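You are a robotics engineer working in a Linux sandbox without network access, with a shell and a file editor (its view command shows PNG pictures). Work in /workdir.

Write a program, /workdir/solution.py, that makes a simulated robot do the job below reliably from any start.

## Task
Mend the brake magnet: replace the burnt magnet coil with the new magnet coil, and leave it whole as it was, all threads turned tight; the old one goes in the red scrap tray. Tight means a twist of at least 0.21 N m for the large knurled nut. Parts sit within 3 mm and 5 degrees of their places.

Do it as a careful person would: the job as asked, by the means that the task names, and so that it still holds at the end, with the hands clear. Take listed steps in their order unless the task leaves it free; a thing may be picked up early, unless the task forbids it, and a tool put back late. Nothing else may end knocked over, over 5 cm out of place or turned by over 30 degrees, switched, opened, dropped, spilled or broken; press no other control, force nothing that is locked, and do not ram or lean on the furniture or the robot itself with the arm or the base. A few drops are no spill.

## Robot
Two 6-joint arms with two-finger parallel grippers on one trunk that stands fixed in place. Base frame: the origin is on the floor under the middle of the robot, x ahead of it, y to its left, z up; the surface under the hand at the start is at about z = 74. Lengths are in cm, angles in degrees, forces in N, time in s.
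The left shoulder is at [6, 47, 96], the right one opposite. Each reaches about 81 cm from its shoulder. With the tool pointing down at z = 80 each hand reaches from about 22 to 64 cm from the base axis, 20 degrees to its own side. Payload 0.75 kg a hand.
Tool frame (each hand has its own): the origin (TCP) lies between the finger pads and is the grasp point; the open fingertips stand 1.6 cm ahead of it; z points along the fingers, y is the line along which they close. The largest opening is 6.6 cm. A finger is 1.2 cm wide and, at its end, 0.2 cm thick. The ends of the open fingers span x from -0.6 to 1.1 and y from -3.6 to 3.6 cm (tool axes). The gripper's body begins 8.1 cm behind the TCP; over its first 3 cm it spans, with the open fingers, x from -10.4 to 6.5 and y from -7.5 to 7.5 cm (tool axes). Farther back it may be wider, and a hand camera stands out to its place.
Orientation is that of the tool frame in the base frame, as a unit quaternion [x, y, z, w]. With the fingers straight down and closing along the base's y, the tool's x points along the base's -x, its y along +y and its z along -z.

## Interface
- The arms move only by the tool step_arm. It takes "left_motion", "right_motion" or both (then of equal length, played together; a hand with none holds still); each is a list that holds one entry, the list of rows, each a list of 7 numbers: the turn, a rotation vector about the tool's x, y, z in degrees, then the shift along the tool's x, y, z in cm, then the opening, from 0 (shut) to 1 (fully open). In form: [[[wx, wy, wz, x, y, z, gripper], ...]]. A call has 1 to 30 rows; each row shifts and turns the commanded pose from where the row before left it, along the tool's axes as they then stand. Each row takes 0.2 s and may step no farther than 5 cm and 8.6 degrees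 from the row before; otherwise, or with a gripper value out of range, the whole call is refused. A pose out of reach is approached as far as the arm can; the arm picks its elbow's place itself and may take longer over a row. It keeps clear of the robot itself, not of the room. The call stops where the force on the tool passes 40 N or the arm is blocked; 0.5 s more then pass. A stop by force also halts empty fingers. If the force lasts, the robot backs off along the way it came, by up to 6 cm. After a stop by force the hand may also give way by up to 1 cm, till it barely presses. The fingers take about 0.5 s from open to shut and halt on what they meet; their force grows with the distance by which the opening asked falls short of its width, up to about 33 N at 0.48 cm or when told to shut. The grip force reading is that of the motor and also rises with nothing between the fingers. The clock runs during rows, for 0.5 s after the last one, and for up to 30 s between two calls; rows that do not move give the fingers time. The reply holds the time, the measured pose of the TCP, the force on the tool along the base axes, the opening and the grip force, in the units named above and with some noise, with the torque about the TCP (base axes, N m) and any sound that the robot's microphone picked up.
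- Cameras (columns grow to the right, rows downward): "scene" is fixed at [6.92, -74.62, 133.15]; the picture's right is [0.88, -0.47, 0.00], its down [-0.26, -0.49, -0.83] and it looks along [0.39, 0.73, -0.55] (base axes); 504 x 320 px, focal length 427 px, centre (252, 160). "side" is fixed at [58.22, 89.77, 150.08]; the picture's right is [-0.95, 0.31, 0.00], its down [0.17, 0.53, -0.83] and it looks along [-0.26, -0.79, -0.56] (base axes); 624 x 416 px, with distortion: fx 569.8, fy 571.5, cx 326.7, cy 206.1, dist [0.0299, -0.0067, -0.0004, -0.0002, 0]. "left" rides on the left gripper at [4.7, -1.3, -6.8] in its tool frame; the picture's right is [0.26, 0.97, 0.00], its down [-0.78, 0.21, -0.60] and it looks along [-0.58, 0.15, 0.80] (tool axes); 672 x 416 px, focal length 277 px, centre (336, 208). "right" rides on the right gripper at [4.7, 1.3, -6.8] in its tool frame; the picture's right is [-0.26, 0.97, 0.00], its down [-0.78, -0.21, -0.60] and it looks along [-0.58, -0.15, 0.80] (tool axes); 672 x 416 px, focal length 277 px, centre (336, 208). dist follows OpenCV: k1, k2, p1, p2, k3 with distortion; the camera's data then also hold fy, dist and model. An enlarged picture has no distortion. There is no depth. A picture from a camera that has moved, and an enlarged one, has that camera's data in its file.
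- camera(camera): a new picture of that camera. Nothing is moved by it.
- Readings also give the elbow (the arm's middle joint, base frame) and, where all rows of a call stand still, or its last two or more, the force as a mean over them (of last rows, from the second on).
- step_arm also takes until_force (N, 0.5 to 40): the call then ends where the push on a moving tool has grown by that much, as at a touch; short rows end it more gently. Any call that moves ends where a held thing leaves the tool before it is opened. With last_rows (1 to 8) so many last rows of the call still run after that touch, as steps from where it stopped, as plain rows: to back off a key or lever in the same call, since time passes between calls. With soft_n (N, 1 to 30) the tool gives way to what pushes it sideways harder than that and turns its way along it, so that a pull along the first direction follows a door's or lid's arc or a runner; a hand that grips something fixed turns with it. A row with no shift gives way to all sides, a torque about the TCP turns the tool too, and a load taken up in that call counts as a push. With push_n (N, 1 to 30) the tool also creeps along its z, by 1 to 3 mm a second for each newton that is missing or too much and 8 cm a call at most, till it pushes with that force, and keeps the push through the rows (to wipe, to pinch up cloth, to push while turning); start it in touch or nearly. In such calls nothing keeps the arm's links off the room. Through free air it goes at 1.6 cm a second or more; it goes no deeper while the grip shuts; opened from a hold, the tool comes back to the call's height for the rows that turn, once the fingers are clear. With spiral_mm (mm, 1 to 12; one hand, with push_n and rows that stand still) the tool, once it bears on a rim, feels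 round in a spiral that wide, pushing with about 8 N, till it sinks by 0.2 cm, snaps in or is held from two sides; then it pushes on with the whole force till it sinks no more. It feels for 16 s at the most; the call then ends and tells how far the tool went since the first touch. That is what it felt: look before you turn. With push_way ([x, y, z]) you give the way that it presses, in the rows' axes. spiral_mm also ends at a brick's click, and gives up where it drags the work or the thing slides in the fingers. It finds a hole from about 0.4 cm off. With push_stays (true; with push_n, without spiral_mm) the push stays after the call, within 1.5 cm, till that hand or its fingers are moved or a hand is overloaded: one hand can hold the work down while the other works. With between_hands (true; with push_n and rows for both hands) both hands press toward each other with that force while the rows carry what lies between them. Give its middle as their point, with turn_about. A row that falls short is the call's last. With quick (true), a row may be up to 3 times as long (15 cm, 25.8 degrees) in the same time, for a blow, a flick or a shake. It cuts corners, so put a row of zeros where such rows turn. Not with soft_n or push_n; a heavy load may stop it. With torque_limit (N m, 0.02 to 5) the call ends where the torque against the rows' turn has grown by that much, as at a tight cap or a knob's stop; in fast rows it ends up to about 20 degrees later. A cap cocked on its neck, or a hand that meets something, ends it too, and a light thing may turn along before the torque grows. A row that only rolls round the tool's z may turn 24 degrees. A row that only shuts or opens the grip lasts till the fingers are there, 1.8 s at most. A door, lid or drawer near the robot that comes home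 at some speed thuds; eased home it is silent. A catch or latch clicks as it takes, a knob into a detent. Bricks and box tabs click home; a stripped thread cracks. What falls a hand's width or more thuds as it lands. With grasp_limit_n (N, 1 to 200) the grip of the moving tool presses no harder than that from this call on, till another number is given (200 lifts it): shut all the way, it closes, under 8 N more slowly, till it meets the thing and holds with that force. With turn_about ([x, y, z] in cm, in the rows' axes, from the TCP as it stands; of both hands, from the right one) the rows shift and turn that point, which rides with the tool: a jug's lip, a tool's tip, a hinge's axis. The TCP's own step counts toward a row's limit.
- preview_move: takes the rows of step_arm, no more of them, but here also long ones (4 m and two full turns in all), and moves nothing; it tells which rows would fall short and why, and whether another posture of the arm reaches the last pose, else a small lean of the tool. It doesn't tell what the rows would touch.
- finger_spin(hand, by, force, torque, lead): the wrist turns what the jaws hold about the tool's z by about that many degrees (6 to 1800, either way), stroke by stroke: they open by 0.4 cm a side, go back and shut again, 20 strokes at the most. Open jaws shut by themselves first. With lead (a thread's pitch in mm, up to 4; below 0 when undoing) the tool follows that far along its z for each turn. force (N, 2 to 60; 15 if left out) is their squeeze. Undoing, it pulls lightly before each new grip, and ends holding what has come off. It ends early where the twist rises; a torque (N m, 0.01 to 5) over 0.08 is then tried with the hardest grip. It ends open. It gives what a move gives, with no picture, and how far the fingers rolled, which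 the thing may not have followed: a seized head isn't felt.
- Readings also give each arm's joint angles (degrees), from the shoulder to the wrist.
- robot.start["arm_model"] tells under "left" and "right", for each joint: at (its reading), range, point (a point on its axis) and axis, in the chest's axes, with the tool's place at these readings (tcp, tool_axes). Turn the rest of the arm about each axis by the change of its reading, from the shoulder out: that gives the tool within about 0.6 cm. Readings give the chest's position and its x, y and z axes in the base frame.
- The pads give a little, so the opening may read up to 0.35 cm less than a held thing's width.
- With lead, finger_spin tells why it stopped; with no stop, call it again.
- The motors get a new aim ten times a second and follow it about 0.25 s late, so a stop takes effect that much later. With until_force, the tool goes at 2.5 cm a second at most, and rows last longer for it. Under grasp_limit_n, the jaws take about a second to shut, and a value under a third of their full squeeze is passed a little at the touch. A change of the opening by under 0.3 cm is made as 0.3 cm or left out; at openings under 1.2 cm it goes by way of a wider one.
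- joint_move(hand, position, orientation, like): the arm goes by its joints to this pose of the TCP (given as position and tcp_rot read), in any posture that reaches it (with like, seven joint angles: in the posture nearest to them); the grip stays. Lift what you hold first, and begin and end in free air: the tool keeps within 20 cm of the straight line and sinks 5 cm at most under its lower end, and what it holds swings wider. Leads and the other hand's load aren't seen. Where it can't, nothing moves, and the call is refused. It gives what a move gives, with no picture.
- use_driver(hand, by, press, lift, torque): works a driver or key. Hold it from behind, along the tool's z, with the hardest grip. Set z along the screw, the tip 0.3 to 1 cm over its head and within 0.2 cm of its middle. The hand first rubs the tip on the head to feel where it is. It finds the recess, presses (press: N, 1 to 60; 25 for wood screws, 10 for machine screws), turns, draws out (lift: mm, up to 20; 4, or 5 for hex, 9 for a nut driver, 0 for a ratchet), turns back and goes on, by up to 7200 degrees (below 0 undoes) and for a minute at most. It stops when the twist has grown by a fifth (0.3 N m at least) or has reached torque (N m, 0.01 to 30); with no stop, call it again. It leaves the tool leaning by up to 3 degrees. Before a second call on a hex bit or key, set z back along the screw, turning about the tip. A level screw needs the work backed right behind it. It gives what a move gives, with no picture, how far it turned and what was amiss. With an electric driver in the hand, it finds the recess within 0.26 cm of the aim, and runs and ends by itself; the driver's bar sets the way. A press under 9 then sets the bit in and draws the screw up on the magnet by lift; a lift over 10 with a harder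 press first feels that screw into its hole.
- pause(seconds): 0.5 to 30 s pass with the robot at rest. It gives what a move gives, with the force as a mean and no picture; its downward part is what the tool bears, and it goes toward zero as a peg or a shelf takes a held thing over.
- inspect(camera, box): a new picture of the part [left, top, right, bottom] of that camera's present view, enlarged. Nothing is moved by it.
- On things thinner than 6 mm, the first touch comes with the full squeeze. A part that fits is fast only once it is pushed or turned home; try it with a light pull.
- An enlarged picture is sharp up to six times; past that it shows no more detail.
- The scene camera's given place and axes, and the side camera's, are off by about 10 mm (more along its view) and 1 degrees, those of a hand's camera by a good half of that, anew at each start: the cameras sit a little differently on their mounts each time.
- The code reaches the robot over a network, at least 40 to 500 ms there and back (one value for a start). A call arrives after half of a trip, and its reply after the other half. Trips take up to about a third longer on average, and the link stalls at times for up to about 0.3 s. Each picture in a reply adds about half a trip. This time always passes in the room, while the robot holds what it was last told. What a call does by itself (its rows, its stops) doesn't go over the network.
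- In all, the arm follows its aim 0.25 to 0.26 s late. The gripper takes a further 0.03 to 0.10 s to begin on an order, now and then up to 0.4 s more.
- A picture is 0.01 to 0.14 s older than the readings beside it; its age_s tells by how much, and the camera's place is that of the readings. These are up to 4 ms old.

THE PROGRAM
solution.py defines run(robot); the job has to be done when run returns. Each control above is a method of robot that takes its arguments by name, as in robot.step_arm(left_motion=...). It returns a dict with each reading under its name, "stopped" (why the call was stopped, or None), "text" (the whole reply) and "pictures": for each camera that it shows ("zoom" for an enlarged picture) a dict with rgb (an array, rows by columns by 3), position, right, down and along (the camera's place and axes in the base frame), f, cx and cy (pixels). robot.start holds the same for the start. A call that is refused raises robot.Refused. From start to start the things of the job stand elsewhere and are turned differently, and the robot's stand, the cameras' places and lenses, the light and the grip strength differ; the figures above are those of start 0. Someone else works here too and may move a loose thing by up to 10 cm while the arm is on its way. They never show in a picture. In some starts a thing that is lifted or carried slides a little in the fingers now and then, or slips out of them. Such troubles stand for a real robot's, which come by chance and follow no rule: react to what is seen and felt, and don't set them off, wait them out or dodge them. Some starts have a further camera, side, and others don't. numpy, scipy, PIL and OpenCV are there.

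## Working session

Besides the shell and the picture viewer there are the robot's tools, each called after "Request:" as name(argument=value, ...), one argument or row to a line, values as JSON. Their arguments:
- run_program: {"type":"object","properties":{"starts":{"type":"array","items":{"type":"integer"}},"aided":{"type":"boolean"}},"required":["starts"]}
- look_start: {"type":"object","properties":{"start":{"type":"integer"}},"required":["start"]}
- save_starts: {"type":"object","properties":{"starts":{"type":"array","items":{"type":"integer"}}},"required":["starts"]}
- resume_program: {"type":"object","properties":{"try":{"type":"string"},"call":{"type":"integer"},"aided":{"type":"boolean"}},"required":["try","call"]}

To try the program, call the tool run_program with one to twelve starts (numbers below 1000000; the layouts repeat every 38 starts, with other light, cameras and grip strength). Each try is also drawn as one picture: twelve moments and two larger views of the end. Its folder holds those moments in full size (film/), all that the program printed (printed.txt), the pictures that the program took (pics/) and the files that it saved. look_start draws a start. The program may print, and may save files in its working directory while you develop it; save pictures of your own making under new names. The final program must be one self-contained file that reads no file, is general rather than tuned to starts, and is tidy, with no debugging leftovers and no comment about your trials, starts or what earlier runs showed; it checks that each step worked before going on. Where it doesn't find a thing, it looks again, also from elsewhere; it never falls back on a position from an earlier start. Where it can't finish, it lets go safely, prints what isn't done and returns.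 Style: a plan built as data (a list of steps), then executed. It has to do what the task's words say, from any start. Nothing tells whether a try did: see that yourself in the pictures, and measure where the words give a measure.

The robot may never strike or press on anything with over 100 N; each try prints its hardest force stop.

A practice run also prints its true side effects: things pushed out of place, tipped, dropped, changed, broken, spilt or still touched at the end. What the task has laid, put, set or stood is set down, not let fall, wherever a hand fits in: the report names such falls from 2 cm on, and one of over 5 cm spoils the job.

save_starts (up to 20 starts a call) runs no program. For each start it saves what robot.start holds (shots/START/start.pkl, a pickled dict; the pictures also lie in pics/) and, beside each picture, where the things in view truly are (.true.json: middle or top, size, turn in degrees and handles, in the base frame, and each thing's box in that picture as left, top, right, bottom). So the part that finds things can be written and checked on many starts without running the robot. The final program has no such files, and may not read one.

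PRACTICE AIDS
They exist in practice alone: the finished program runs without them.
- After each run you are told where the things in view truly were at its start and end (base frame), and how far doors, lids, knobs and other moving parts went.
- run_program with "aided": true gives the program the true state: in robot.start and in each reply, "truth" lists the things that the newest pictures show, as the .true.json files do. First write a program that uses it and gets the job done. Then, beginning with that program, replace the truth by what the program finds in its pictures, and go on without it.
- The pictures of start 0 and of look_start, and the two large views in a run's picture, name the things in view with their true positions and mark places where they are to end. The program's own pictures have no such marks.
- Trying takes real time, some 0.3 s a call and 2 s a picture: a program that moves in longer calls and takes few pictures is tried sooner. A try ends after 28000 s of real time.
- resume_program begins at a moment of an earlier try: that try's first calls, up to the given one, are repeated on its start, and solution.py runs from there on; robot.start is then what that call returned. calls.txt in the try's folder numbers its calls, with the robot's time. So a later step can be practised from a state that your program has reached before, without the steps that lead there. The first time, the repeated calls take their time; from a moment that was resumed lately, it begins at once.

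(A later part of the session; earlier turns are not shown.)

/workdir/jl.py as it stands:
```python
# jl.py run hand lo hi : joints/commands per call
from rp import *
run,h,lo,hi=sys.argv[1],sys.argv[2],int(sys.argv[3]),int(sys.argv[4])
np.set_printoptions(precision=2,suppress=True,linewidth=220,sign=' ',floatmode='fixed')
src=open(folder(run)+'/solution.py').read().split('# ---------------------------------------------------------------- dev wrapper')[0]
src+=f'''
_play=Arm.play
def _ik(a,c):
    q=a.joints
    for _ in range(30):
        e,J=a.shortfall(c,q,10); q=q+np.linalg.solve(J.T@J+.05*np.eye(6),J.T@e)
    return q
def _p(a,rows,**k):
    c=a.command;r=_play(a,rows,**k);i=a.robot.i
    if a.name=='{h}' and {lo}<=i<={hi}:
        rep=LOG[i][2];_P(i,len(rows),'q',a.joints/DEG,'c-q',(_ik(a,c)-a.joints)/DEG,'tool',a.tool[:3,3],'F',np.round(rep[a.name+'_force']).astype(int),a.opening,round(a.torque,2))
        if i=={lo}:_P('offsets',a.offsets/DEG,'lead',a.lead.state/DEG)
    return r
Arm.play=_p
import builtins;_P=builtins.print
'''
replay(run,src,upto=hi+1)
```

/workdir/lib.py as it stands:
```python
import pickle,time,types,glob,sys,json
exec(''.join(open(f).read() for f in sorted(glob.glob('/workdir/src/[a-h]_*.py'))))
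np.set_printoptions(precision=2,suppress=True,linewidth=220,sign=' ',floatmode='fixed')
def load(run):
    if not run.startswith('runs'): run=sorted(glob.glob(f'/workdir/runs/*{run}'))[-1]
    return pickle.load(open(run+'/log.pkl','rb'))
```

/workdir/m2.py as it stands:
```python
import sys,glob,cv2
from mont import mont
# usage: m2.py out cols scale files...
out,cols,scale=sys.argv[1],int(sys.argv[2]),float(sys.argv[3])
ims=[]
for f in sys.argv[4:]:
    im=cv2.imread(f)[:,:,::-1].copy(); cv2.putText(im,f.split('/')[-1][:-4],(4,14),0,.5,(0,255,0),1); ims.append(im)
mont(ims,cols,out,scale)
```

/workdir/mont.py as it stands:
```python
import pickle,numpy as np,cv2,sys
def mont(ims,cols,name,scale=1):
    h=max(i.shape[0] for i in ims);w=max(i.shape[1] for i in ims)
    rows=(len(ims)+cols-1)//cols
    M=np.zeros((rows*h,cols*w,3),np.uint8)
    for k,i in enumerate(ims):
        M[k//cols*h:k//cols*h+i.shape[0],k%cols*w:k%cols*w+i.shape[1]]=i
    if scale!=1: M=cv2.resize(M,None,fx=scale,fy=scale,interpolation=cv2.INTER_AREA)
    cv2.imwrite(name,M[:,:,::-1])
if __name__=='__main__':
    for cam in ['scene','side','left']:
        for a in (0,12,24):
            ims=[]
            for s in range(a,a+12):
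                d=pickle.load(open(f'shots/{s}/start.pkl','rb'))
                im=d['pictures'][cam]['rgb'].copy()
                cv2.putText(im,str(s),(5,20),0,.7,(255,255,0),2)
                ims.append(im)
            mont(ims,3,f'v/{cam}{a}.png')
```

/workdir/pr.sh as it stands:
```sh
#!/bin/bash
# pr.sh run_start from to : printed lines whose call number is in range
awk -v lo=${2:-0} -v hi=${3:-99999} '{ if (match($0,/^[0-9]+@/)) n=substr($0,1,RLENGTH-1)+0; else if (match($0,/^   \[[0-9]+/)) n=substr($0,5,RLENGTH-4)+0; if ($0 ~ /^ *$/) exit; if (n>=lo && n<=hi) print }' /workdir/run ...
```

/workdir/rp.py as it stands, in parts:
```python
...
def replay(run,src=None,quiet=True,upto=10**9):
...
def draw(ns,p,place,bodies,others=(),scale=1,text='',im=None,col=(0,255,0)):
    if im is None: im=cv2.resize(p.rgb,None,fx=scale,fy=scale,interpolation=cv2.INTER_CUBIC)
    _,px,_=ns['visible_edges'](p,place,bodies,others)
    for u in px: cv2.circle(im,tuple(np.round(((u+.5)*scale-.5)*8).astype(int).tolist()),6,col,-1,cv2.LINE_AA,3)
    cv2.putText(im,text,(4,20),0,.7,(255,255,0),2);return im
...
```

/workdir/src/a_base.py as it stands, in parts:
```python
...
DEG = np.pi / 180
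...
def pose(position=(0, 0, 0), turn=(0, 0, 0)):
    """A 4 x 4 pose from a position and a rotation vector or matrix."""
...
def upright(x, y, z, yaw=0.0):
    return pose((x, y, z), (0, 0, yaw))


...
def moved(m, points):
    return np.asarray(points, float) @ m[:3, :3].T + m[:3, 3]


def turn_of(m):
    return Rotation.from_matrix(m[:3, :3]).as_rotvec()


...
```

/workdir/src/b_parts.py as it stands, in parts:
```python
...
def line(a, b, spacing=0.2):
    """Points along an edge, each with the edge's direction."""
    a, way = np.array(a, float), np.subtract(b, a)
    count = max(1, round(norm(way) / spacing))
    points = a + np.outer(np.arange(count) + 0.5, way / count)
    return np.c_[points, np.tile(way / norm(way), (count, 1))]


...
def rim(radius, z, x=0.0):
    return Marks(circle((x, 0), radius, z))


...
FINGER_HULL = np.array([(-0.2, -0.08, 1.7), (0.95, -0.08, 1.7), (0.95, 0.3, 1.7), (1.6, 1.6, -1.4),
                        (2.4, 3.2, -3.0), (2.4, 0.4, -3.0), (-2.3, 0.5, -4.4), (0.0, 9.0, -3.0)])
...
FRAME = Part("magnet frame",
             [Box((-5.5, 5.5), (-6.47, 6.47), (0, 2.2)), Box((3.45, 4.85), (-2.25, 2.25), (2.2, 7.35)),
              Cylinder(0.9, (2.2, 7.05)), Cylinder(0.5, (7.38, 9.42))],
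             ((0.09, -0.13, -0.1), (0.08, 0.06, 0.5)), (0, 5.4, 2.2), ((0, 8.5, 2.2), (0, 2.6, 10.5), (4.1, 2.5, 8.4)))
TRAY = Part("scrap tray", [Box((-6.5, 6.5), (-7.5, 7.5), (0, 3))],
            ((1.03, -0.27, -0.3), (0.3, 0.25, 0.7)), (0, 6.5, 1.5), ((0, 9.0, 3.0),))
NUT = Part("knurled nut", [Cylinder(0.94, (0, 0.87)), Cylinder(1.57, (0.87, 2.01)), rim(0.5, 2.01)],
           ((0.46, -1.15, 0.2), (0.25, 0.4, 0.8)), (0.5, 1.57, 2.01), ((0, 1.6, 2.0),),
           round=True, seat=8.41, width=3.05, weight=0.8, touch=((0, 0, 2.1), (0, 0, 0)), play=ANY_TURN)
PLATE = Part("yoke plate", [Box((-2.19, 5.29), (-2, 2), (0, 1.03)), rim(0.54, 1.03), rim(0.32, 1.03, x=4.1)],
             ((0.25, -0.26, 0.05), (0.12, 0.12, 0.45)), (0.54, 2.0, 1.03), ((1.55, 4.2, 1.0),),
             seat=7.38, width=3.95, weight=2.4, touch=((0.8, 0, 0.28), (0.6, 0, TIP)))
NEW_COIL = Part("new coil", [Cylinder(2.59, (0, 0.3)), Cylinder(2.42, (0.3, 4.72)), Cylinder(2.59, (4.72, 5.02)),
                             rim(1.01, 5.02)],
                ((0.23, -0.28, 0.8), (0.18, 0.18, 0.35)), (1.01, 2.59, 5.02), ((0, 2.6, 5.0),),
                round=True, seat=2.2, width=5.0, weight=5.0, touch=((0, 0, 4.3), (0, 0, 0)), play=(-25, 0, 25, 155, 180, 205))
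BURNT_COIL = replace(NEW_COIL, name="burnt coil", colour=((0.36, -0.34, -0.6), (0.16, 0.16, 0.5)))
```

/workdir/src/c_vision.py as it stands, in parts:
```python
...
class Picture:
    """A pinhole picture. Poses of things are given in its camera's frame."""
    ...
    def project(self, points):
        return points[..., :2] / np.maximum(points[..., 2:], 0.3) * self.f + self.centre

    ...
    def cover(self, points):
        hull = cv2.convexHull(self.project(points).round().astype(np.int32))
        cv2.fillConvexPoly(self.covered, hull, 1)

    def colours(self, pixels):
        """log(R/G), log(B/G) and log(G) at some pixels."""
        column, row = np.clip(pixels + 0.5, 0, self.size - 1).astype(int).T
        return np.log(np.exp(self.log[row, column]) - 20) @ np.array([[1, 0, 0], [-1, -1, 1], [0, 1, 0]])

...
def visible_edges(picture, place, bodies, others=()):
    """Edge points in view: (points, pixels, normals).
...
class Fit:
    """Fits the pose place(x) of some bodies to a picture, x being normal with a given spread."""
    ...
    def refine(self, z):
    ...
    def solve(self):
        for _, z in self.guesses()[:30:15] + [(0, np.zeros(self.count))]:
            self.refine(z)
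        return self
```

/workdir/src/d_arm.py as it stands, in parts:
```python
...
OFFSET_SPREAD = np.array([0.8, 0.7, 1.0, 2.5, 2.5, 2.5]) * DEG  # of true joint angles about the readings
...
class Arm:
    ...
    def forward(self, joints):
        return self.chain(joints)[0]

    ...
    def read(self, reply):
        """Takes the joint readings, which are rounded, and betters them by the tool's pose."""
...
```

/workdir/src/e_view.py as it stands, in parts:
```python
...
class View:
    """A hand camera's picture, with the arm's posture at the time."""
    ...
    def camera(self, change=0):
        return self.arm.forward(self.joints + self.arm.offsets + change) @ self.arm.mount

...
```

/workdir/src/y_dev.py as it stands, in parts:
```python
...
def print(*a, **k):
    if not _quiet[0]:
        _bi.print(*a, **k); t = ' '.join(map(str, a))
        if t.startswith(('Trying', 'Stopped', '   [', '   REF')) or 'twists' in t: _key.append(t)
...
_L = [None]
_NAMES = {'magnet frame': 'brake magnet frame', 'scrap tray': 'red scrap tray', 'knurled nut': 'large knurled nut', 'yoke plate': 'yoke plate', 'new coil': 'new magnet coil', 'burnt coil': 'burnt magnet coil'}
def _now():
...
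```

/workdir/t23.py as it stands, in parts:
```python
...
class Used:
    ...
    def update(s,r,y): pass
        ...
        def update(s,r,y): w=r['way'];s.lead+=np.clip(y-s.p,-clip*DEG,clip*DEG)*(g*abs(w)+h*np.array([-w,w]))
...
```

```bash
cd /workdir && ./pr.sh 023_start6 135 160 170; python3 jl.py 023_start6 right 143 148 | cut -c1-160; echo; ./pr.sh 023_start34 50 90 170;  python3 jl.py 023_start34 right 56 73 | cut -c1-160; python3 jl.py 023_start25 left 129 135 | cut -c1-160
```

```text
135@248 lower True to 9.15 rel [ 0.06  0.01  9.01] tilt 0.3 yaw 0.1
136@249 lower True to 8.27 rel [ 0.02  0.02  8.03] tilt 0.3 yaw 0.1
137@250 lower True to 7.38 rel [ 0.08  0.    7.45] tilt 0.2 yaw 0.1
140@254 confirm magnet frame r 1 m0.62/0.62/560 [ 38.15 -18.21] 36.9 T[38.0, -18.2, 78.7] -53.0 0
140@254 check_seat m0.75/0.75/234 [-0.02  0.01  0.09] [-0.12  0.14 -0.04] T[39.2, -17.3, 81.8] -53.0 0
Done: refit the yoke plate
140@254 plan ===== knurled nut > magnet frame right lean 0 turn 0 
142@258 confirm knurled nut r 1 m0.83/0.83/107 [ 48.98 -31.77] -30.3 T[48.8, -31.7, 75.0] 27.0 0
144@260 confirm knurled nut r 1 m0.63/0.63/106 [ 48.97 -31.79] -30.3 T[48.8, -31.7, 75.0] 27.0 0
   [147 step_arm t=265.1] stopped in row 6 (right hand): the held thing left the tool; the commanded pose is now the []
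Trying again, because the right arm was stopped
151@270 spot knurled nut True [ 49.64 -30.68] 0.0 T[49.6, -30.7, 75.0] 42.0 0
151@270 plan ===== knurled nut > magnet frame right lean 0 turn 330 
153@272 confirm knurled nut r 1 m0.84/0.84/107 [ 49.67 -30.69] 0.0 T[49.6, -30.7, 75.0] 42.0 0
155@274 confirm knurled nut r 1 m0.66/0.66/106 [ 49.68 -30.72] 0.0 T[49.6, -30.7, 75.0] 42.0 0
160@282 check_hold m0.91/0.91/75 [-0.08  0.01  2.26] [ 0.08  0.01 -0.16] [ 0.02 -0.6   0.  ] rel [-1.53  0.19 13.33] tilt 0.9 yaw -0.1 T[36.7, -19.0, 88.3] 109.0 1
160@282 confirm magnet frame r 1 m0.76/0.76/483 [ 38.07 -18.28] 36.9 T[38.0, -18.2, 78.7] -53.0 0
143 5 q [ 19.27  33.98  93.91   1.01  52.01  48.99] c-q [ 0.06  0.59 -0.10 -0.36  0.11  0.17] tool [ 48.98 -31.86  79.15] F [ 1  0  4] 4.75 0.03
offsets [ 0.08  0.23 -0.43 -0.84  0.20  0.45] lead [ -0.59   0.84   0.40 -11.64  -7.65 -41.75   0.09  -1.09   0.07   0.02  -0.31   0.19   0.14   0.67   0.38   0
145 3 q [ 19.49  37.80  93.99   0.91  48.35  49.33] c-q [ 0.15  0.32  0.14 -0.59 -0.10  0.24] tool [ 48.90 -31.72  76.02] F [-2  0  2] 4.75 -0.03
146 2 q [ 19.62  37.84  93.98   0.56  48.35  49.81] c-q [ 0.01  0.27  0.15 -0.24 -0.10 -0.25] tool [ 48.89 -31.71  75.99] F [-2 -1  4] 3.07 0.06
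147 6 q [ 19.52  35.43  93.37   0.56  51.20  49.98] c-q [ 0.17 -1.04 -0.24 -0.41  0.16 -0.09] tool [ 49.13 -31.70  78.16] F [ 2  0  0] 0.0 0.01
148 2 q [ 19.51  35.43  93.37   0.56  51.20  49.97] c-q [ 0.01  0.00 -0.01  0.00  0.00  0.01] tool [ 49.13 -31.71  78.16] F [-2 -1  0] 4.8 -0.03

50@122 confirm knurled nut r 1 m0.62/0.62/106 [ 41.21 -29.71] 44.9 T[41.1, -30.2, 75.0] 45.0 0
Done: take off the nut
50@122 plan ===== yoke plate > bench right lean 0 turn 0 [ 51. -34.]
52@126 confirm magnet frame r 1 m0.79/0.79/537 [ 39.11 -12.95] 2.7 T[39.2, -13.5, 78.7] -89.0 0
54@128 confirm magnet frame r 1 m0.75/0.75/479 [ 39.2  -12.93] 2.5 T[39.2, -13.5, 78.7] -89.0 0
59@139 check_hold m0.72/0.72/205 [ 1.37  0.    1.92] [ 0.03  0.   -0.04] [ 0.97 -0.2   0.02] rel [ 10.81 -21.59   3.71] tilt 0.7 yaw 147.4 T[49.3, -33.9, 78.1] 58.0 1
   [60 step_arm t=141.4] stopped in row 3 (right hand): the held thing left the tool; the commanded pose is now the []
60@141 !! settle the right arm was stopped
Trying again, because the right arm was stopped
64@147 spot yoke plate True [ 50.55 -34.44] 147.9 T[49.2, -34.2, 74.5] 56.0 0
64@147 plan ===== yoke plate > bench right lean 7 turn 0 [ 51. -34.]
66@155 confirm yoke plate r 1 m0.97/0.97/213 [ 50.66 -34.4 ] 148.0 T[49.2, -34.2, 74.5] 56.0 0
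68@157 confirm yoke plate r 1 m0.74/0.74/172 [ 50.66 -34.44] 147.8 T[49.2, -34.2, 74.5] 56.0 0
   [72 step_arm t=164.1] stopped in row 4 (right hand): the held thing left the tool; the commanded pose is now the []
Trying again, because the right arm was stopped
76@169 spot yoke plate True [ 51.23 -34.52] 153.7 T[49.8, -34.4, 74.5] 62.0 0
76@169 plan ===== yoke plate > bench right lean 7 turn 0 [ 51. -34.]
78@172 confirm yoke plate r 1 m0.96/0.96/207 [ 51.27 -34.49] 154.0 T[49.8, -34.4, 74.5] 62.0 0
80@174 confirm yoke plate r 1 m0.75/0.75/184 [ 51.32 -34.52] 153.9 T[49.8, -34.4, 74.5] 62.0 0
87@184 check_hold m0.67/0.67/168 [-0.17 -0.01  1.97] [-0.01  0.01  0.01] [ 0.07  0.09 -0.06] rel [ 10.81 -21.63   3.72] tilt 0.3 yaw 162.1 T[49.4, -34.3, 78.2] 73.0 1
89@187 lower True to 0.00 rel [ 10.97 -21.65   0.02] tilt 0.3 yaw 162.1
56 2 q [45.15 35.03 82.97 -3.48 63.25 40.98] c-q [-0.31  0.11  0.90  0.25 -0.62 -0.57] tool [ 40.58 -12.88  83.27] F [ 4  3  9] 3.95 -0.04
offsets [-0.50 -0.18 -0.10  3.39 -0.85  1.08] lead [ -0.16   0.21   0.14  -4.79  -9.32 -21.53  -0.02  -0.66  -0.07  -0.00  -0.04  -0.08   0.15   0.64   0.49   0
57 10 q [45.17 32.54 81.27 -3.46 67.52 40.89] c-q [-0.15 -1.75 -0.47  0.00  0.27 -0.23] tool [ 40.55 -12.88  86.18] F [ 0  0 -8] 3.95 -0.0
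58 27 q [  17.59   34.15   92.83   -2.81   53.99 -134.28] c-q [ 0.11  0.53  0.17 -0.75 -0.49  0.29] tool [ 49.77 -33.36  79.64] F [ 2  1  0] 3.95 0.02
60 3 q [  17.63   37.19   93.80   -2.29   48.85 -134.52] c-q [-0.21  0.48  0.32 -0.40 -0.26 -0.48] tool [ 49.91 -33.15  76.82] F [-1  0  1] 0.0 0.01
61 2 q [  17.89   37.17   93.58   -1.94   48.87 -134.73] c-q [-0.26  0.02  0.21 -0.35 -0.02  0.21] tool [ 49.95 -32.82  76.92] F [ 4  2  2] 5.62 -0.02
62 7 q [  17.78   30.39   92.63   -2.26   55.96 -134.40] c-q [ 0.09 -0.73 -0.87 -0.00  0.56  0.10] tool [ 50.06 -32.93  82.73] F [ 2  0 -5] 5.64 0.02
63 8 q [  17.91   19.85   78.44   -2.42   80.72 -133.73] c-q [-0.18 -0.51 -1.12  0.07  0.40 -0.06] tool [ 49.96 -32.85  98.09] F [ 1  0 -5] 5.64 0.03
65 26 q [20.19 21.41 94.41 -9.32 60.83 53.54] c-q [ 0.16  0.74  0.15 -0.33  0.07  0.33] tool [ 49.07 -33.47  89.01] F [ 0  0  3] 5.64 -0.06
67 5 q [ 18.68  33.37  96.05 -10.58  47.83  54.27] c-q [ 0.10  0.47  0.42 -0.32 -0.63  0.07] tool [ 50.31 -34.36  78.95] F [ 0  0  2] 5.64 0.03
69 3 q [ 18.95  37.05  96.54 -11.59  43.03  55.27] c-q [ 0.28  0.42  0.34 -0.01 -0.05  0.03] tool [ 50.40 -34.16  75.90] F [ 2  0  2] 5.64 0.02
70 2 q [ 18.91  37.07  96.57 -11.63  42.94  55.18] c-q [ 0.31  0.39  0.31  0.03  0.04  0.13] tool [ 50.41 -34.19  75.87] F [  3   0  10] 3.95 0.08
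71 6 q [ 18.90  34.78  96.27 -11.01  45.40  54.12] c-q [ 0.19 -1.27 -0.64 -0.09  0.39  0.13] tool [ 50.50 -34.11  77.76] F [ 0  0 -8] 3.95 0.02
72 13 q [19.30 22.65 90.24 -9.53 63.06 51.65] c-q [ -0.68  10.06   6.48   0.62 -17.08 -16.07] tool [ 50.58 -33.77  89.96] F [-1  0  0] 0.0 0.0
73 2 q [19.30 22.65 90.24 -9.53 63.06 51.65] c-q [ 0.00  0.00  0.00  0.00 -0.00  0.00] tool [ 50.58 -33.77  89.96] F [-1  0 -1] 5.6 -0.0
129 2 q [42.22 51.88 51.04 -1.53 79.99 41.77] c-q [ 0.21 -0.96 -0.69  0.05  0.35  0.54] tool [ 47.93   9.00  83.33] F [ 0  2 -5] 6.53 0.01
offsets [-0.04  0.38 -1.09  1.62 -1.98 -1.01] lead [  0.70   1.31   0.13 -11.18  -2.56 -70.47  -0.03  -1.31  -0.30  -0.40   0.10   0.29   0.12   0.78   0.43   0
130 3 q [42.31 53.57 53.24 -1.79 75.85 42.03] c-q [ 0.16  0.95 -0.19  0.04  0.21  0.61] tool [ 47.92   9.01  80.55] F [ 1 -2  4] 6.53 0.02
131 2 q [42.32 53.59 53.28 -1.78 75.81 42.15] c-q [ 0.14  0.93 -0.22  0.03  0.26  0.49] tool [ 47.90   9.00  80.51] F [-3  3  5] 5.02 0.08
132 14 q [42.26 51.38 50.23 -1.97 80.64 42.20] c-q [ 0.08 -3.66 -5.94  0.20  7.96  0.43] tool [ 48.20   8.91  84.25] F [-10   9  -4] 0.92 0.04
133 2 q [42.23 51.31 50.48 -1.98 80.48 42.19] c-q [ 0.02  0.07 -0.25  0.00  0.15  0.02] tool [ 48.18   8.96  84.19] F [-5  5  0] 6.53 0.01
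134 7 q [42.24 48.50 43.41 -2.14 89.28 42.10] c-q [-0.04 -1.43 -0.25 -0.24  0.15  0.24] tool [ 48.38   8.86  90.65] F [ 1 -1 -4] 6.53 0.03
135 6 q [42.18 44.69 36.31 -2.30 96.58 42.25] c-q [-0.09 -0.84 -1.15  0.03  0.73  0.01] tool [ 48.27   9.11  98.14] F [ 6 -6 -3] 6.53 -0.02
```

```bash
cd /workdir && cat > t26.py <<'E'
# true offsets of an arm, from the true frame pose, with a wide prior
from rp import *
np.set_printoptions(precision=2,suppress=True,linewidth=200)
run=sys.argv[1]
ns=replay(run,upto=12);globals().update({k:v for k,v in ns.items() if k not in('run',)})
T=ns['ROBOT'].truth
t=T['brake magnet frame'];at=upright(*t['centre'][:2],74,(t['yaw']+90)*DEG)
ims=[]
for i,a,v in LOOKS:
    v.arm.offsets=np.zeros(6)
    stack=[(FRAME,0),(BURNT_COIL,2.2),(PLATE,7.38),(NUT,8.41)]
    bodies=[(p.shapes,at@pose((0,0,h))) for p,h in stack]
    t=T['red scrap tray'];bodies.append((TRAY.shapes,upright(*t['centre'][:2],74,(t['yaw']+90)*DEG)))
    t=T['new magnet coil'];bodies.append((NEW_COIL.shapes,upright(*t['centre'][:2],74,0)))
    im=draw(ns,v.picture,inv(v.camera()),bodies,col=(255,0,255),text=f'{i} {a.name}')
    best=None
    for k in range(12):
        o=np.random.normal(size=6)*OFFSET_SPREAD*1.3
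        f=Fit(v.picture,lambda x,o=o:inv(v.camera(x+o)),np.diag(OFFSET_SPREAD**2),bodies).solve()
        if best is None or f.match>best[0].match: best=f,o
    f,o=best;print(i,a.name,round(f.match,2),(f.x+o)/DEG,'tool shift',a.forward(v.joints+f.x+o)[:3,3]-a.forward(v.joints)[:3,3],turn_of(a.forward(v.joints+f.x+o)@inv(a.forward(v.joints)))/DEG)
    ims.append(draw(ns,v.picture,f.place(f.x),bodies,im=im))
mont(ims,2,'v/a.png',1)
E
python3 t26.py 023_start18
```

```text
(no output)
```

View /workdir/v/a.png

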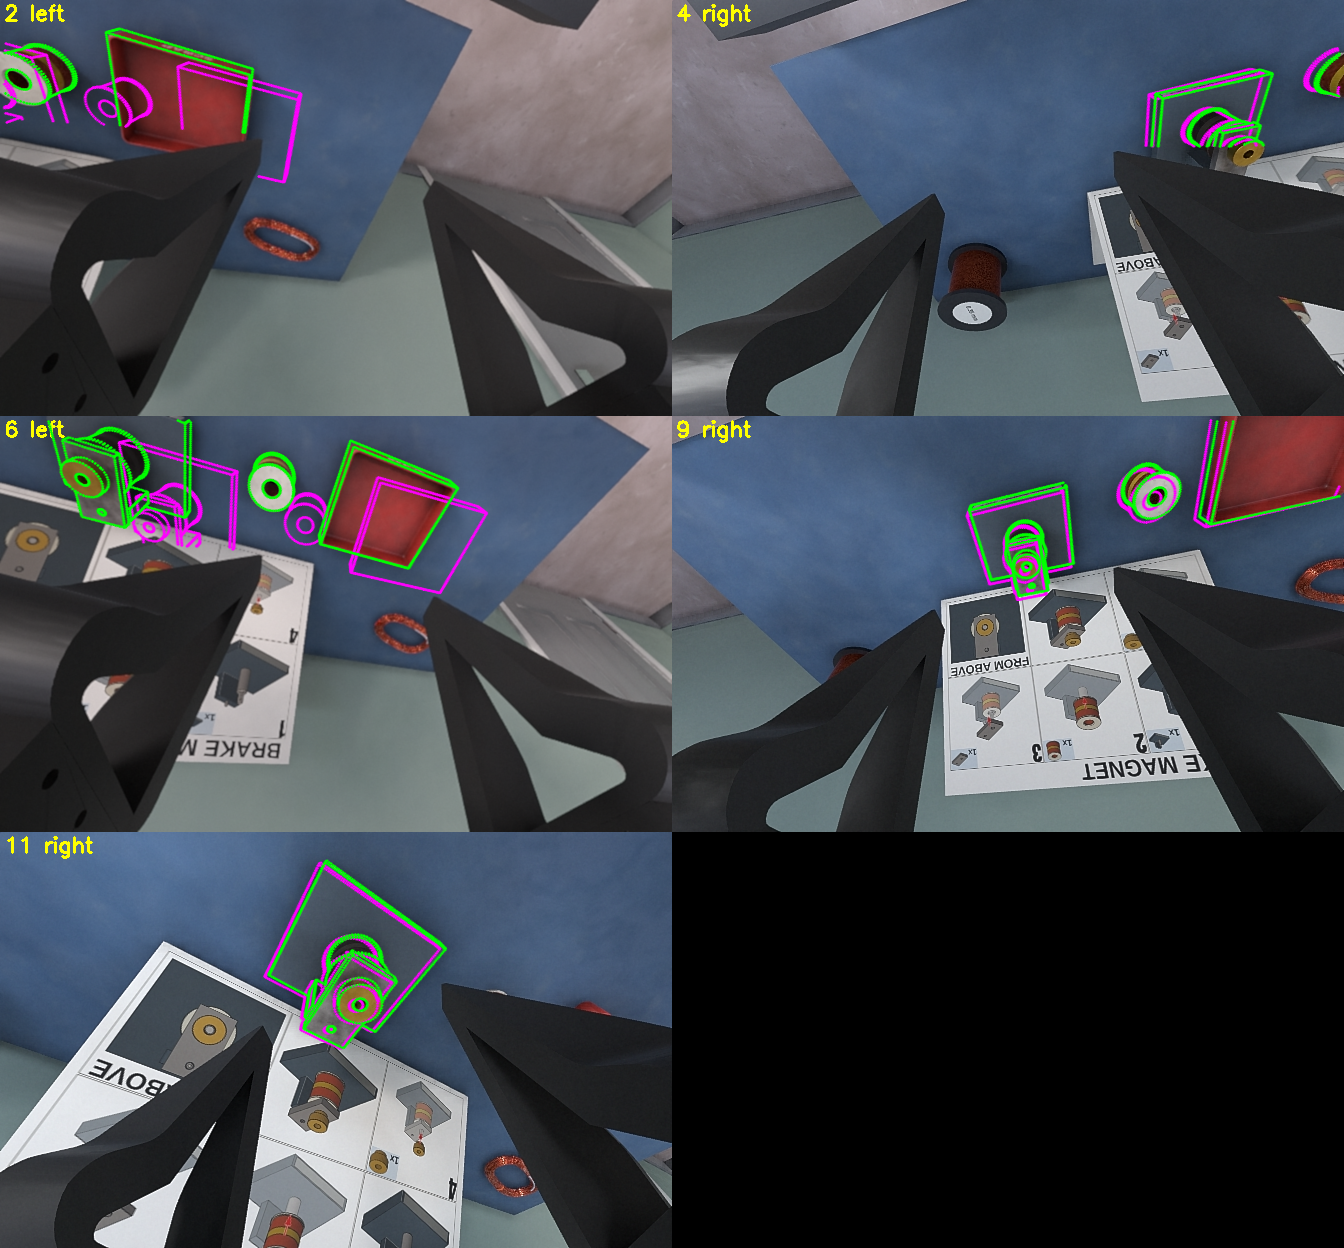

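```bash
cd /workdir && sed -i "s/if k not in('run',)/if k not in('run','print')/" t26.py && python3 t26.py 023_start18; cat > t27.py <<'E'
# offsets of both arms for all saved starts, from the start pictures and the truth
from lib import *
out={}
for S in range(38):
    st=pickle.load(open(f'shots/{S}/start.pkl','rb'))
    R=types.SimpleNamespace(start=st)
    for h in('left','right'):
        f=glob.glob(f'shots/{S}/pics/*{h}.true.json')
        print(S,h,f,open(f[0]).read()[:600] if f else '')
    break
E
python3 t27.py
```

```text
2 left 0.54 [ 1.52 -0.47  1.58 -7.08  1.27  4.69] tool shift [ 0.08  2.11 -0.51] [ 7.14 -1.93  3.27]
4 right 0.72 [-0.05  1.37 -1.69 -0.86  1.51 -0.66] tool shift [ 0.42 -0.12  0.29] [-1.37  0.57  0.59]
6 left 0.62 [ 1.14  2.04 -2.43 -6.83  4.01  4.31] tool shift [ 0.94  1.08 -0.13] [ 6.25 -3.96  4.88]
9 right 0.79 [ 0.05  0.18 -0.15 -0.93  0.21 -0.65] tool shift [ 0.23 -0.15 -0.05] [-0.74 -0.62  0.51]
11 right 0.82 [ 0.19  0.55 -0.68 -0.97  0.49 -0.03] tool shift [ 0.21 -0.03 -0.1 ] [-0.91 -0.43  0.41]
0 left ['shots/0/pics/000_left.true.json'] {"time_s": 0.0, "things": [{"name": "brake magnet frame", "centre": [36.7, -4.9, 78.7], "size": [13.0, 11.0, 9.5], "yaw": -99.0, "tilt": 0, "foot_top_z": [74.0, 83.5], "box": [153, 0, 310, 131]}, {"name": "new magnet coil", "centre": [35.1, -34.6, 76.5], "size": [5.1, 5.1, 5.0], "yaw": 129.0, "tilt": 0, "foot_top_z": [74.0, 79.0]}, {"name": "yoke plate", "centre": [38.2, -5.2, 81.8], "size": [4.0, 7.5, 1.1], "yaw": -99.0, "tilt": 0, "foot_top_z": [81.3, 82.4], "box": [170, 30, 235, 139]}, {"name": "large knurled nut", "centre": [36.7, -4.9, 83.4], "size": [3.2, 3.0, 2.0], "yaw": -99.0, "tilt":
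0 right ['shots/0/pics/000_right.true.json'] {"time_s": 0.0, "things": [{"name": "brake magnet frame", "centre": [36.7, -4.9, 78.7], "size": [13.0, 11.0, 9.5], "yaw": -99.0, "tilt": 0, "foot_top_z": [74.0, 83.5], "box": [435, 0, 570, 38]}, {"name": "new magnet coil", "centre": [35.1, -34.6, 76.5], "size": [5.1, 5.1, 5.0], "yaw": 129.0, "tilt": 0, "foot_top_z": [74.0, 79.0], "box": [180, 9, 248, 75]}, {"name": "yoke plate", "centre": [38.2, -5.2, 81.8], "size": [4.0, 7.5, 1.1], "yaw": -99.0, "tilt": 0, "foot_top_z": [81.3, 82.4], "box": [509, 0, 574, 39]}, {"name": "large knurled nut", "centre": [36.7, -4.9, 83.4], "size": [3.2, 3.0, 2.0]
```

```bash
cd /workdir && cat > t27.py <<'E'
# offsets of both arms for all saved starts, from the start pictures and the truth
from lib import *
from multiprocessing import Pool
cv2.setNumThreads(1)
def first_view(a):
    p=a.first_picture
    for side in (-1, 1): p.cover(moved(inv(a.mount), (FINGER_HULL + (0, a.opening / 2, 0)) * (1, side, 1)))
    return View(a,p)
def truth(S,h):
    return {t['name']:t for t in json.load(open(f'shots/{S}/pics/000_{h}.true.json'))['things']}
def tp(t): return upright(*t['centre'][:2],74,(t['yaw']+90)*DEG)
def one(a):
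    S,h=a
    st=pickle.load(open(f'shots/{S}/start.pkl','rb'));R=types.SimpleNamespace(start=st)
    a=Arm(R,h,[]);v=first_view(a);T=truth(S,h);bodies=[]
    if 'brake magnet frame' in T: bodies+=[(p.shapes,tp(T['brake magnet frame'])@pose((0,0,p.seat))) for p in (FRAME,BURNT_COIL,PLATE,NUT)]
    for n,p in(('red scrap tray',TRAY),('new magnet coil',NEW_COIL)):
        if n in T: bodies.append((p.shapes,tp(T[n])))
    best=None;rng=np.random.default_rng(1)
    if not bodies: return S,h,0,0,np.zeros(6),np.zeros(3)
    for k in range(10):
        o=rng.normal(size=6)*OFFSET_SPREAD*1.3*(k>0)
        f=Fit(v.picture,lambda x,o=o:inv(v.camera(x+o)),np.diag(OFFSET_SPREAD**2),bodies).solve()
        if f.points>150 and(best is None or f.match>best[0].match): best=f,o
        if best and best[0].match>.6: break
    if not best: return S,h,0,0,np.zeros(6),np.zeros(3)
    f,o=best
    f=Fit(v.picture,lambda x,o=f.x+o:inv(v.camera(x)),np.diag(OFFSET_SPREAD**2),bodies);f.refine(np.linalg.solve(f.root,best[0].x+o))
    return S,h,f.match,f.points,f.x/DEG,turn_of(a.forward(v.joints+f.x)@inv(a.forward(v.joints)))/DEG
if __name__=='__main__':
    with Pool(2) as p: out=p.map(one,[(S,h) for S in range(38) for h in('left','right')])
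    pickle.dump(out,open('d27.pkl','wb'))
    good=[o for o in out if o[2]>.5]
    print(len(good),'rms',np.sqrt(np.mean([o[4]**2 for o in good],0)),'turn rms',np.sqrt(np.mean([o[5]**2 for o in good],0)))
    print(np.sort([norm(o[5]) for o in good]).round(1))
    print([(o[0],o[1][0],round(float(o[2]),2),o[3]) for o in out if o[2]<=.5])
E
time OMP_NUM_THREADS=1 python3 t27.py
```

```text
75 rms [ 0.93  0.51  0.71  2.15  1.28  2.07] turn rms [ 1.71  1.78  2.09]
[ 0.80  0.90  1.00  1.10  1.20  1.20  1.30  1.30  1.40  1.40  1.40  1.40  1.50  1.50  1.70  1.70  1.80  1.80  1.80  1.80  1.90  1.90  1.90  2.00  2.10  2.20  2.20  2.20  2.30  2.30  2.30  2.40  2.60  2.60  2.60  2.70
  2.70  2.80  2.80  2.90  2.90  3.00  3.10  3.10  3.10  3.30  3.30  3.30  3.40  3.40  3.50  3.50  3.60  3.60  3.60  3.70  3.80  3.80  3.90  4.00  4.10  4.20  4.20  4.30  4.40  4.50  4.50  4.60  4.70  4.90  5.20  5.30
  5.50  6.10  8.40]
[(4, 'r', 0.47, 253)]
real	1m7.766s
user	2m3.059s
sys	0m2.742s
```

```bash
cd /workdir
python3 - <<'E'
from lib import *
st=pickle.load(open('shots/0/start.pkl','rb'))
m=st['arm_model']['right'];print({k:np.round(v,2).tolist() for k,v in m.items()})
E
ls runs/023_start34/film; python3 m2.py v/a.png 2 1.6 start0/pics/000_scene.png start0/pics/000_side.png
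```

```text
00_0s.png
01_33s.png
02_54s.png
03_84s.png
04_107s.png
05_139s.png
06_164s.png
07_204s.png
08_247s.png
09_306s.png
10_359s.png
11_426s.pngTraceback (most recent call last):
  File "<stdin>", line 3, in <module>
    return _wrapfunc(a, 'round', decimals=decimals, out=out)
    return _wrapit(obj, method, *args, **kwds)
    result = getattr(arr, method)(*args, **kwds)
numpy._core._exceptions._UFuncOutputCastingError: Cannot cast ufunc 'multiply' output from dtype('float64') to dtype('bool') with casting rule 'same_kind'
```

View /workdir/v/a.png

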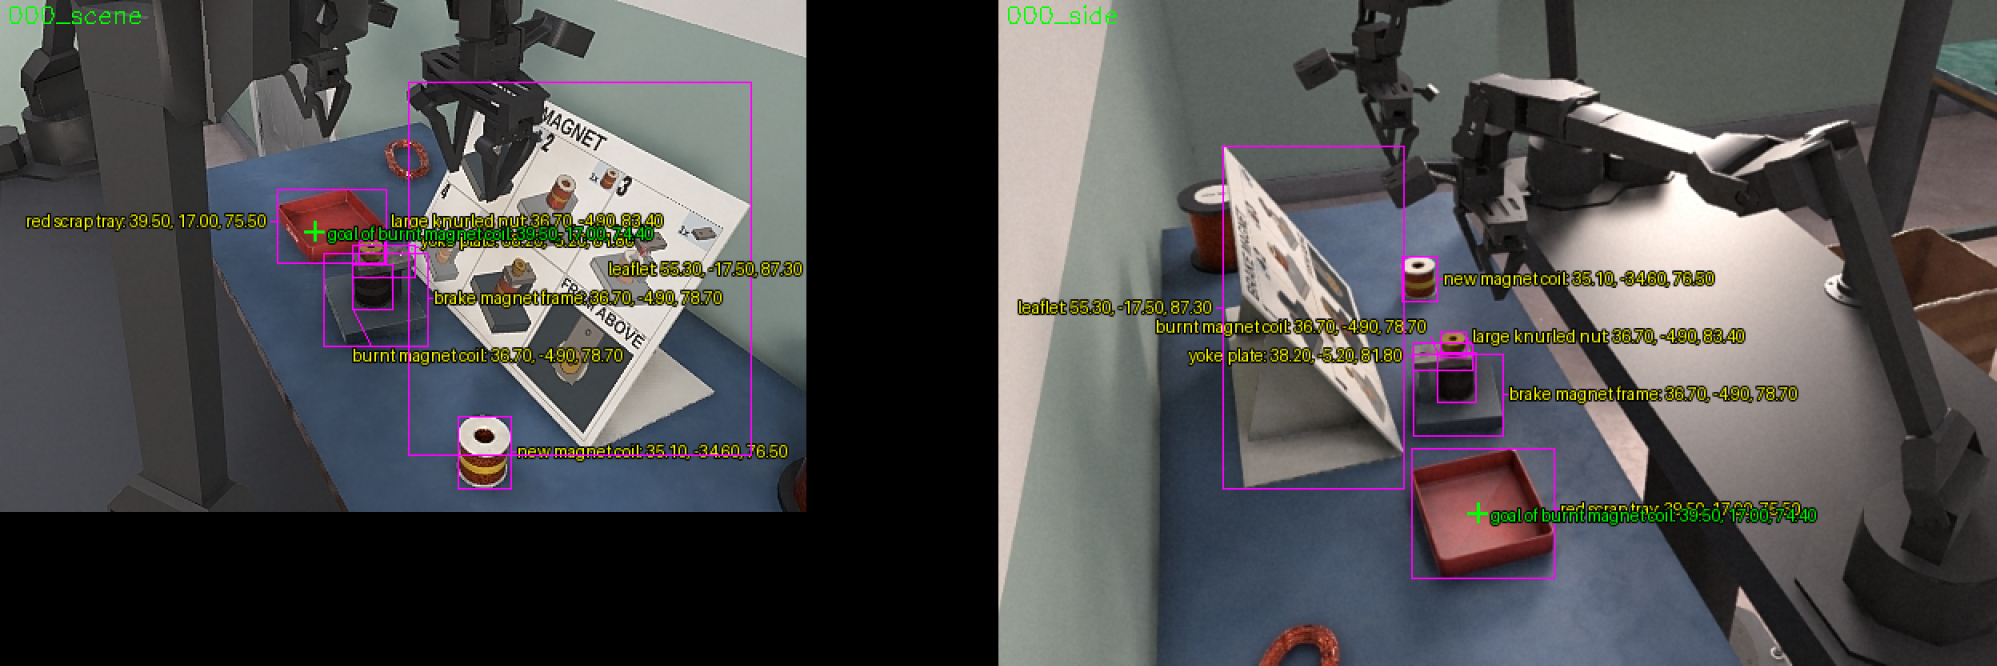

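```bash
cd /workdir && cat > t28.py <<'E'
from lib import *
from mont import mont
st=pickle.load(open('shots/0/start.pkl','rb'))
m=st['arm_model']['right'];print({k:v for k,v in m.items() if k in('at','range')},m['axis'])
off={(o[0],o[1]):o[4]*DEG for o in pickle.load(open('d27.pkl','rb'))}
ims=[]
for S in range(38):
    st=pickle.load(open(f'shots/{S}/start.pkl','rb'))
    if 'side' not in st['pictures']: continue
    R=types.SimpleNamespace(start=st);Arm.find_mount=lambda s,p:np.eye(4)
    d=st['pictures']['side'];p=Picture(d)
    a=Arm(R,'left',[]);a.offsets=off[S,'left'];T=inv(p.camera)@a.tool
    eye=inv(T)[:3,3];
    if abs(eye[0])>12: continue
    # rectify onto the tool's x-z plane
    X,Z=np.meshgrid(np.arange(-18,14,.05),np.arange(-26,6,.05))
    px=p.project(moved(T,np.stack([X,0*X,Z],-1).reshape(-1,3))).reshape(*X.shape,2).astype(np.float32)
    im=cv2.remap(p.rgb,px,None,cv2.INTER_CUBIC);im=np.clip(255*(im/255.)**.55,0,255).astype(np.uint8)
    for x in range(-15,15,5): cv2.line(im,(int((x+18)*20),0),(int((x+18)*20),640),(0,255,0) if x else (255,0,0),1)
    for z in range(-25,6,5): cv2.line(im,(0,int((z+26)*20)),(640,int((z+26)*20)),(0,255,0) if z else (255,0,0),1)
    cv2.putText(im,f'{S} {eye.round()}',(4,20),0,.6,(255,255,0),2);ims.append(im)
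    if len(ims)==3:break
mont(ims,3,'v/a.png',1)
E
python3 t28.py
```

```text
{'at': [34.03, 10.17, 0.0, 83.44, 0.02, 87.31, 33.81], 'range': [[-175.0, 175.0], [-104.0, 70.0], [0.0, 0.0], [2.0, 178.0], [-175.0, 175.0], [-105.0, 126.0], [-175.0, 175.0]]} [[0.0, 0.0, 1.0], [-0.5596, 0.8288, 0.0], [0.0, 0.0, 0.0], [-0.5596, 0.8288, 0.0], [0.8271, 0.5585, -0.0629], [-0.5596, 0.8288, 0.0003], [-0.0135, -0.0087, -0.9999]]
```

View /workdir/v/a.png

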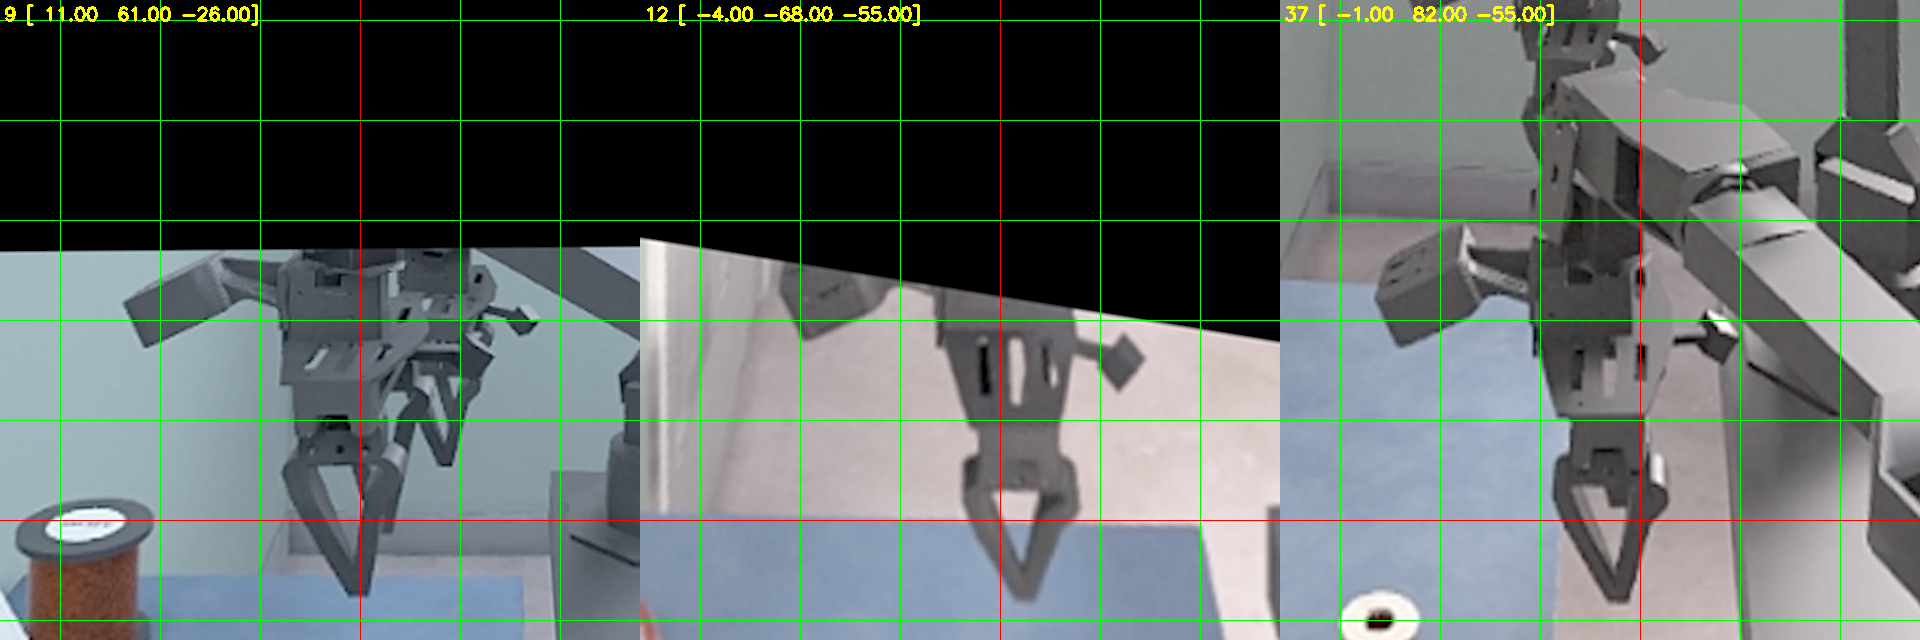

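```bash
cd /workdir && cp -r src src_023 && cat > t29.py <<'E'
# colours of rings on the parts, from start pictures
from t27 import *
import collections
off={(o[0],o[1]):o for o in pickle.load(open('d27.pkl','rb'))}
def one(a):
    S,h=a;o=off[S,h];out=[]
    if o[2]<.55: return out
    st=pickle.load(open(f'shots/{S}/start.pkl','rb'));R=types.SimpleNamespace(start=st)
    a=Arm(R,h,[]);a.offsets=o[4]*DEG;v=first_view(a);T=truth(S,h);C=inv(v.camera())
    items=[]
    if 'brake magnet frame' in T:
        F=tp(T['brake magnet frame']);hide=[(p.shapes,C@F@pose((0,0,p.seat))) for p in (FRAME,BURNT_COIL,PLATE,NUT)]
        items+=[('burnt %.1f'%z,F,2.42,2.2+z,hide) for z in(1.2,2.5,3.8)]+[('nut side',F,1.57,8.41+1.44,hide),('nut top',F,1.2,8.41+2.01,hide),('base',F,4.5,2.2,hide)]
    if 'new magnet coil' in T:
        F=tp(T['new magnet coil']);hide=[(NEW_COIL.shapes,C@F)]
        items+=[('new %.1f'%z,F,2.42,z,hide) for z in(1.2,2.5,3.6)]+[('new top',F,1.9,5.02,hide)]
    for n,F,r,z,hide in items:
        px=visible_edges(v.picture,C@F,[([rim(r,z)],np.eye(4))],hide)[1]
        if len(px)>8: out.append((n,v.picture.colours(px)-a.bench_colour))
    return out
if __name__=='__main__':
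    with Pool(2) as p: out=p.map(one,[(S,h) for S in range(38) for h in('left','right')])
    D=collections.defaultdict(list)
    for o in out:
        for n,c in o: D[n].append(c)
    for n,cs in sorted(D.items()):
        c=np.vstack(cs);print(n,len(cs),'med',np.median(c,0),'half 16-84',np.diff(np.percentile(c,[16,84],axis=0),axis=0)[0]/2,'5-95',np.percentile(c,[5,95],axis=0).T.ravel())
E
time OMP_NUM_THREADS=1 python3 t29.py
```

```text
base 67 med [ 0.12 -0.13 -0.19] half 16-84 [ 0.01  0.01  0.11] 5-95 [ 0.10  0.14 -0.15 -0.11 -0.48  0.04]
burnt 1.2 60 med [ 0.30 -0.23 -1.25] half 16-84 [ 0.04  0.03  0.29] 5-95 [ 0.23  0.37 -0.27 -0.17 -1.67 -0.69]
burnt 2.5 59 med [ 0.28 -0.23 -1.03] half 16-84 [ 0.03  0.03  0.24] 5-95 [ 0.20  0.33 -0.28 -0.17 -1.35 -0.59]
burnt 3.8 52 med [ 0.33 -0.23 -1.22] half 16-84 [ 0.04  0.04  0.27] 5-95 [ 0.24  0.40 -0.30 -0.17 -1.58 -0.65]
new 1.2 48 med [ 0.59 -0.49 -0.55] half 16-84 [ 0.29  0.15  0.53] 5-95 [ 0.29  1.00 -0.80 -0.30 -1.21  0.28]
new 2.5 47 med [ 0.43 -0.74 -0.05] half 16-84 [ 0.05  0.42  0.27] 5-95 [ 0.27  0.48 -1.26 -0.23 -0.44  0.40]
new 3.6 47 med [ 0.67 -0.48 -0.62] half 16-84 [ 0.31  0.23  0.55] 5-95 [ 0.24  1.01 -0.85 -0.18 -1.18  0.39]
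new top 47 med [ 0.24 -0.28  0.78] half 16-84 [ 0.01  0.01  0.07] 5-95 [ 0.22  0.26 -0.29 -0.25  0.67  0.88]
nut side 47 med [ 0.41 -0.71 -0.33] half 16-84 [ 0.04  0.20  0.27] 5-95 [ 0.34  0.47 -1.01 -0.45 -0.73  0.12]
nut top 47 med [ 0.48 -1.11  0.18] half 16-84 [ 0.02  0.04  0.11] 5-95 [ 0.45  0.50 -1.17 -1.05  0.00  0.37]
real	0m35.523s
user	1m3.188s
sys	0m2.806s
```

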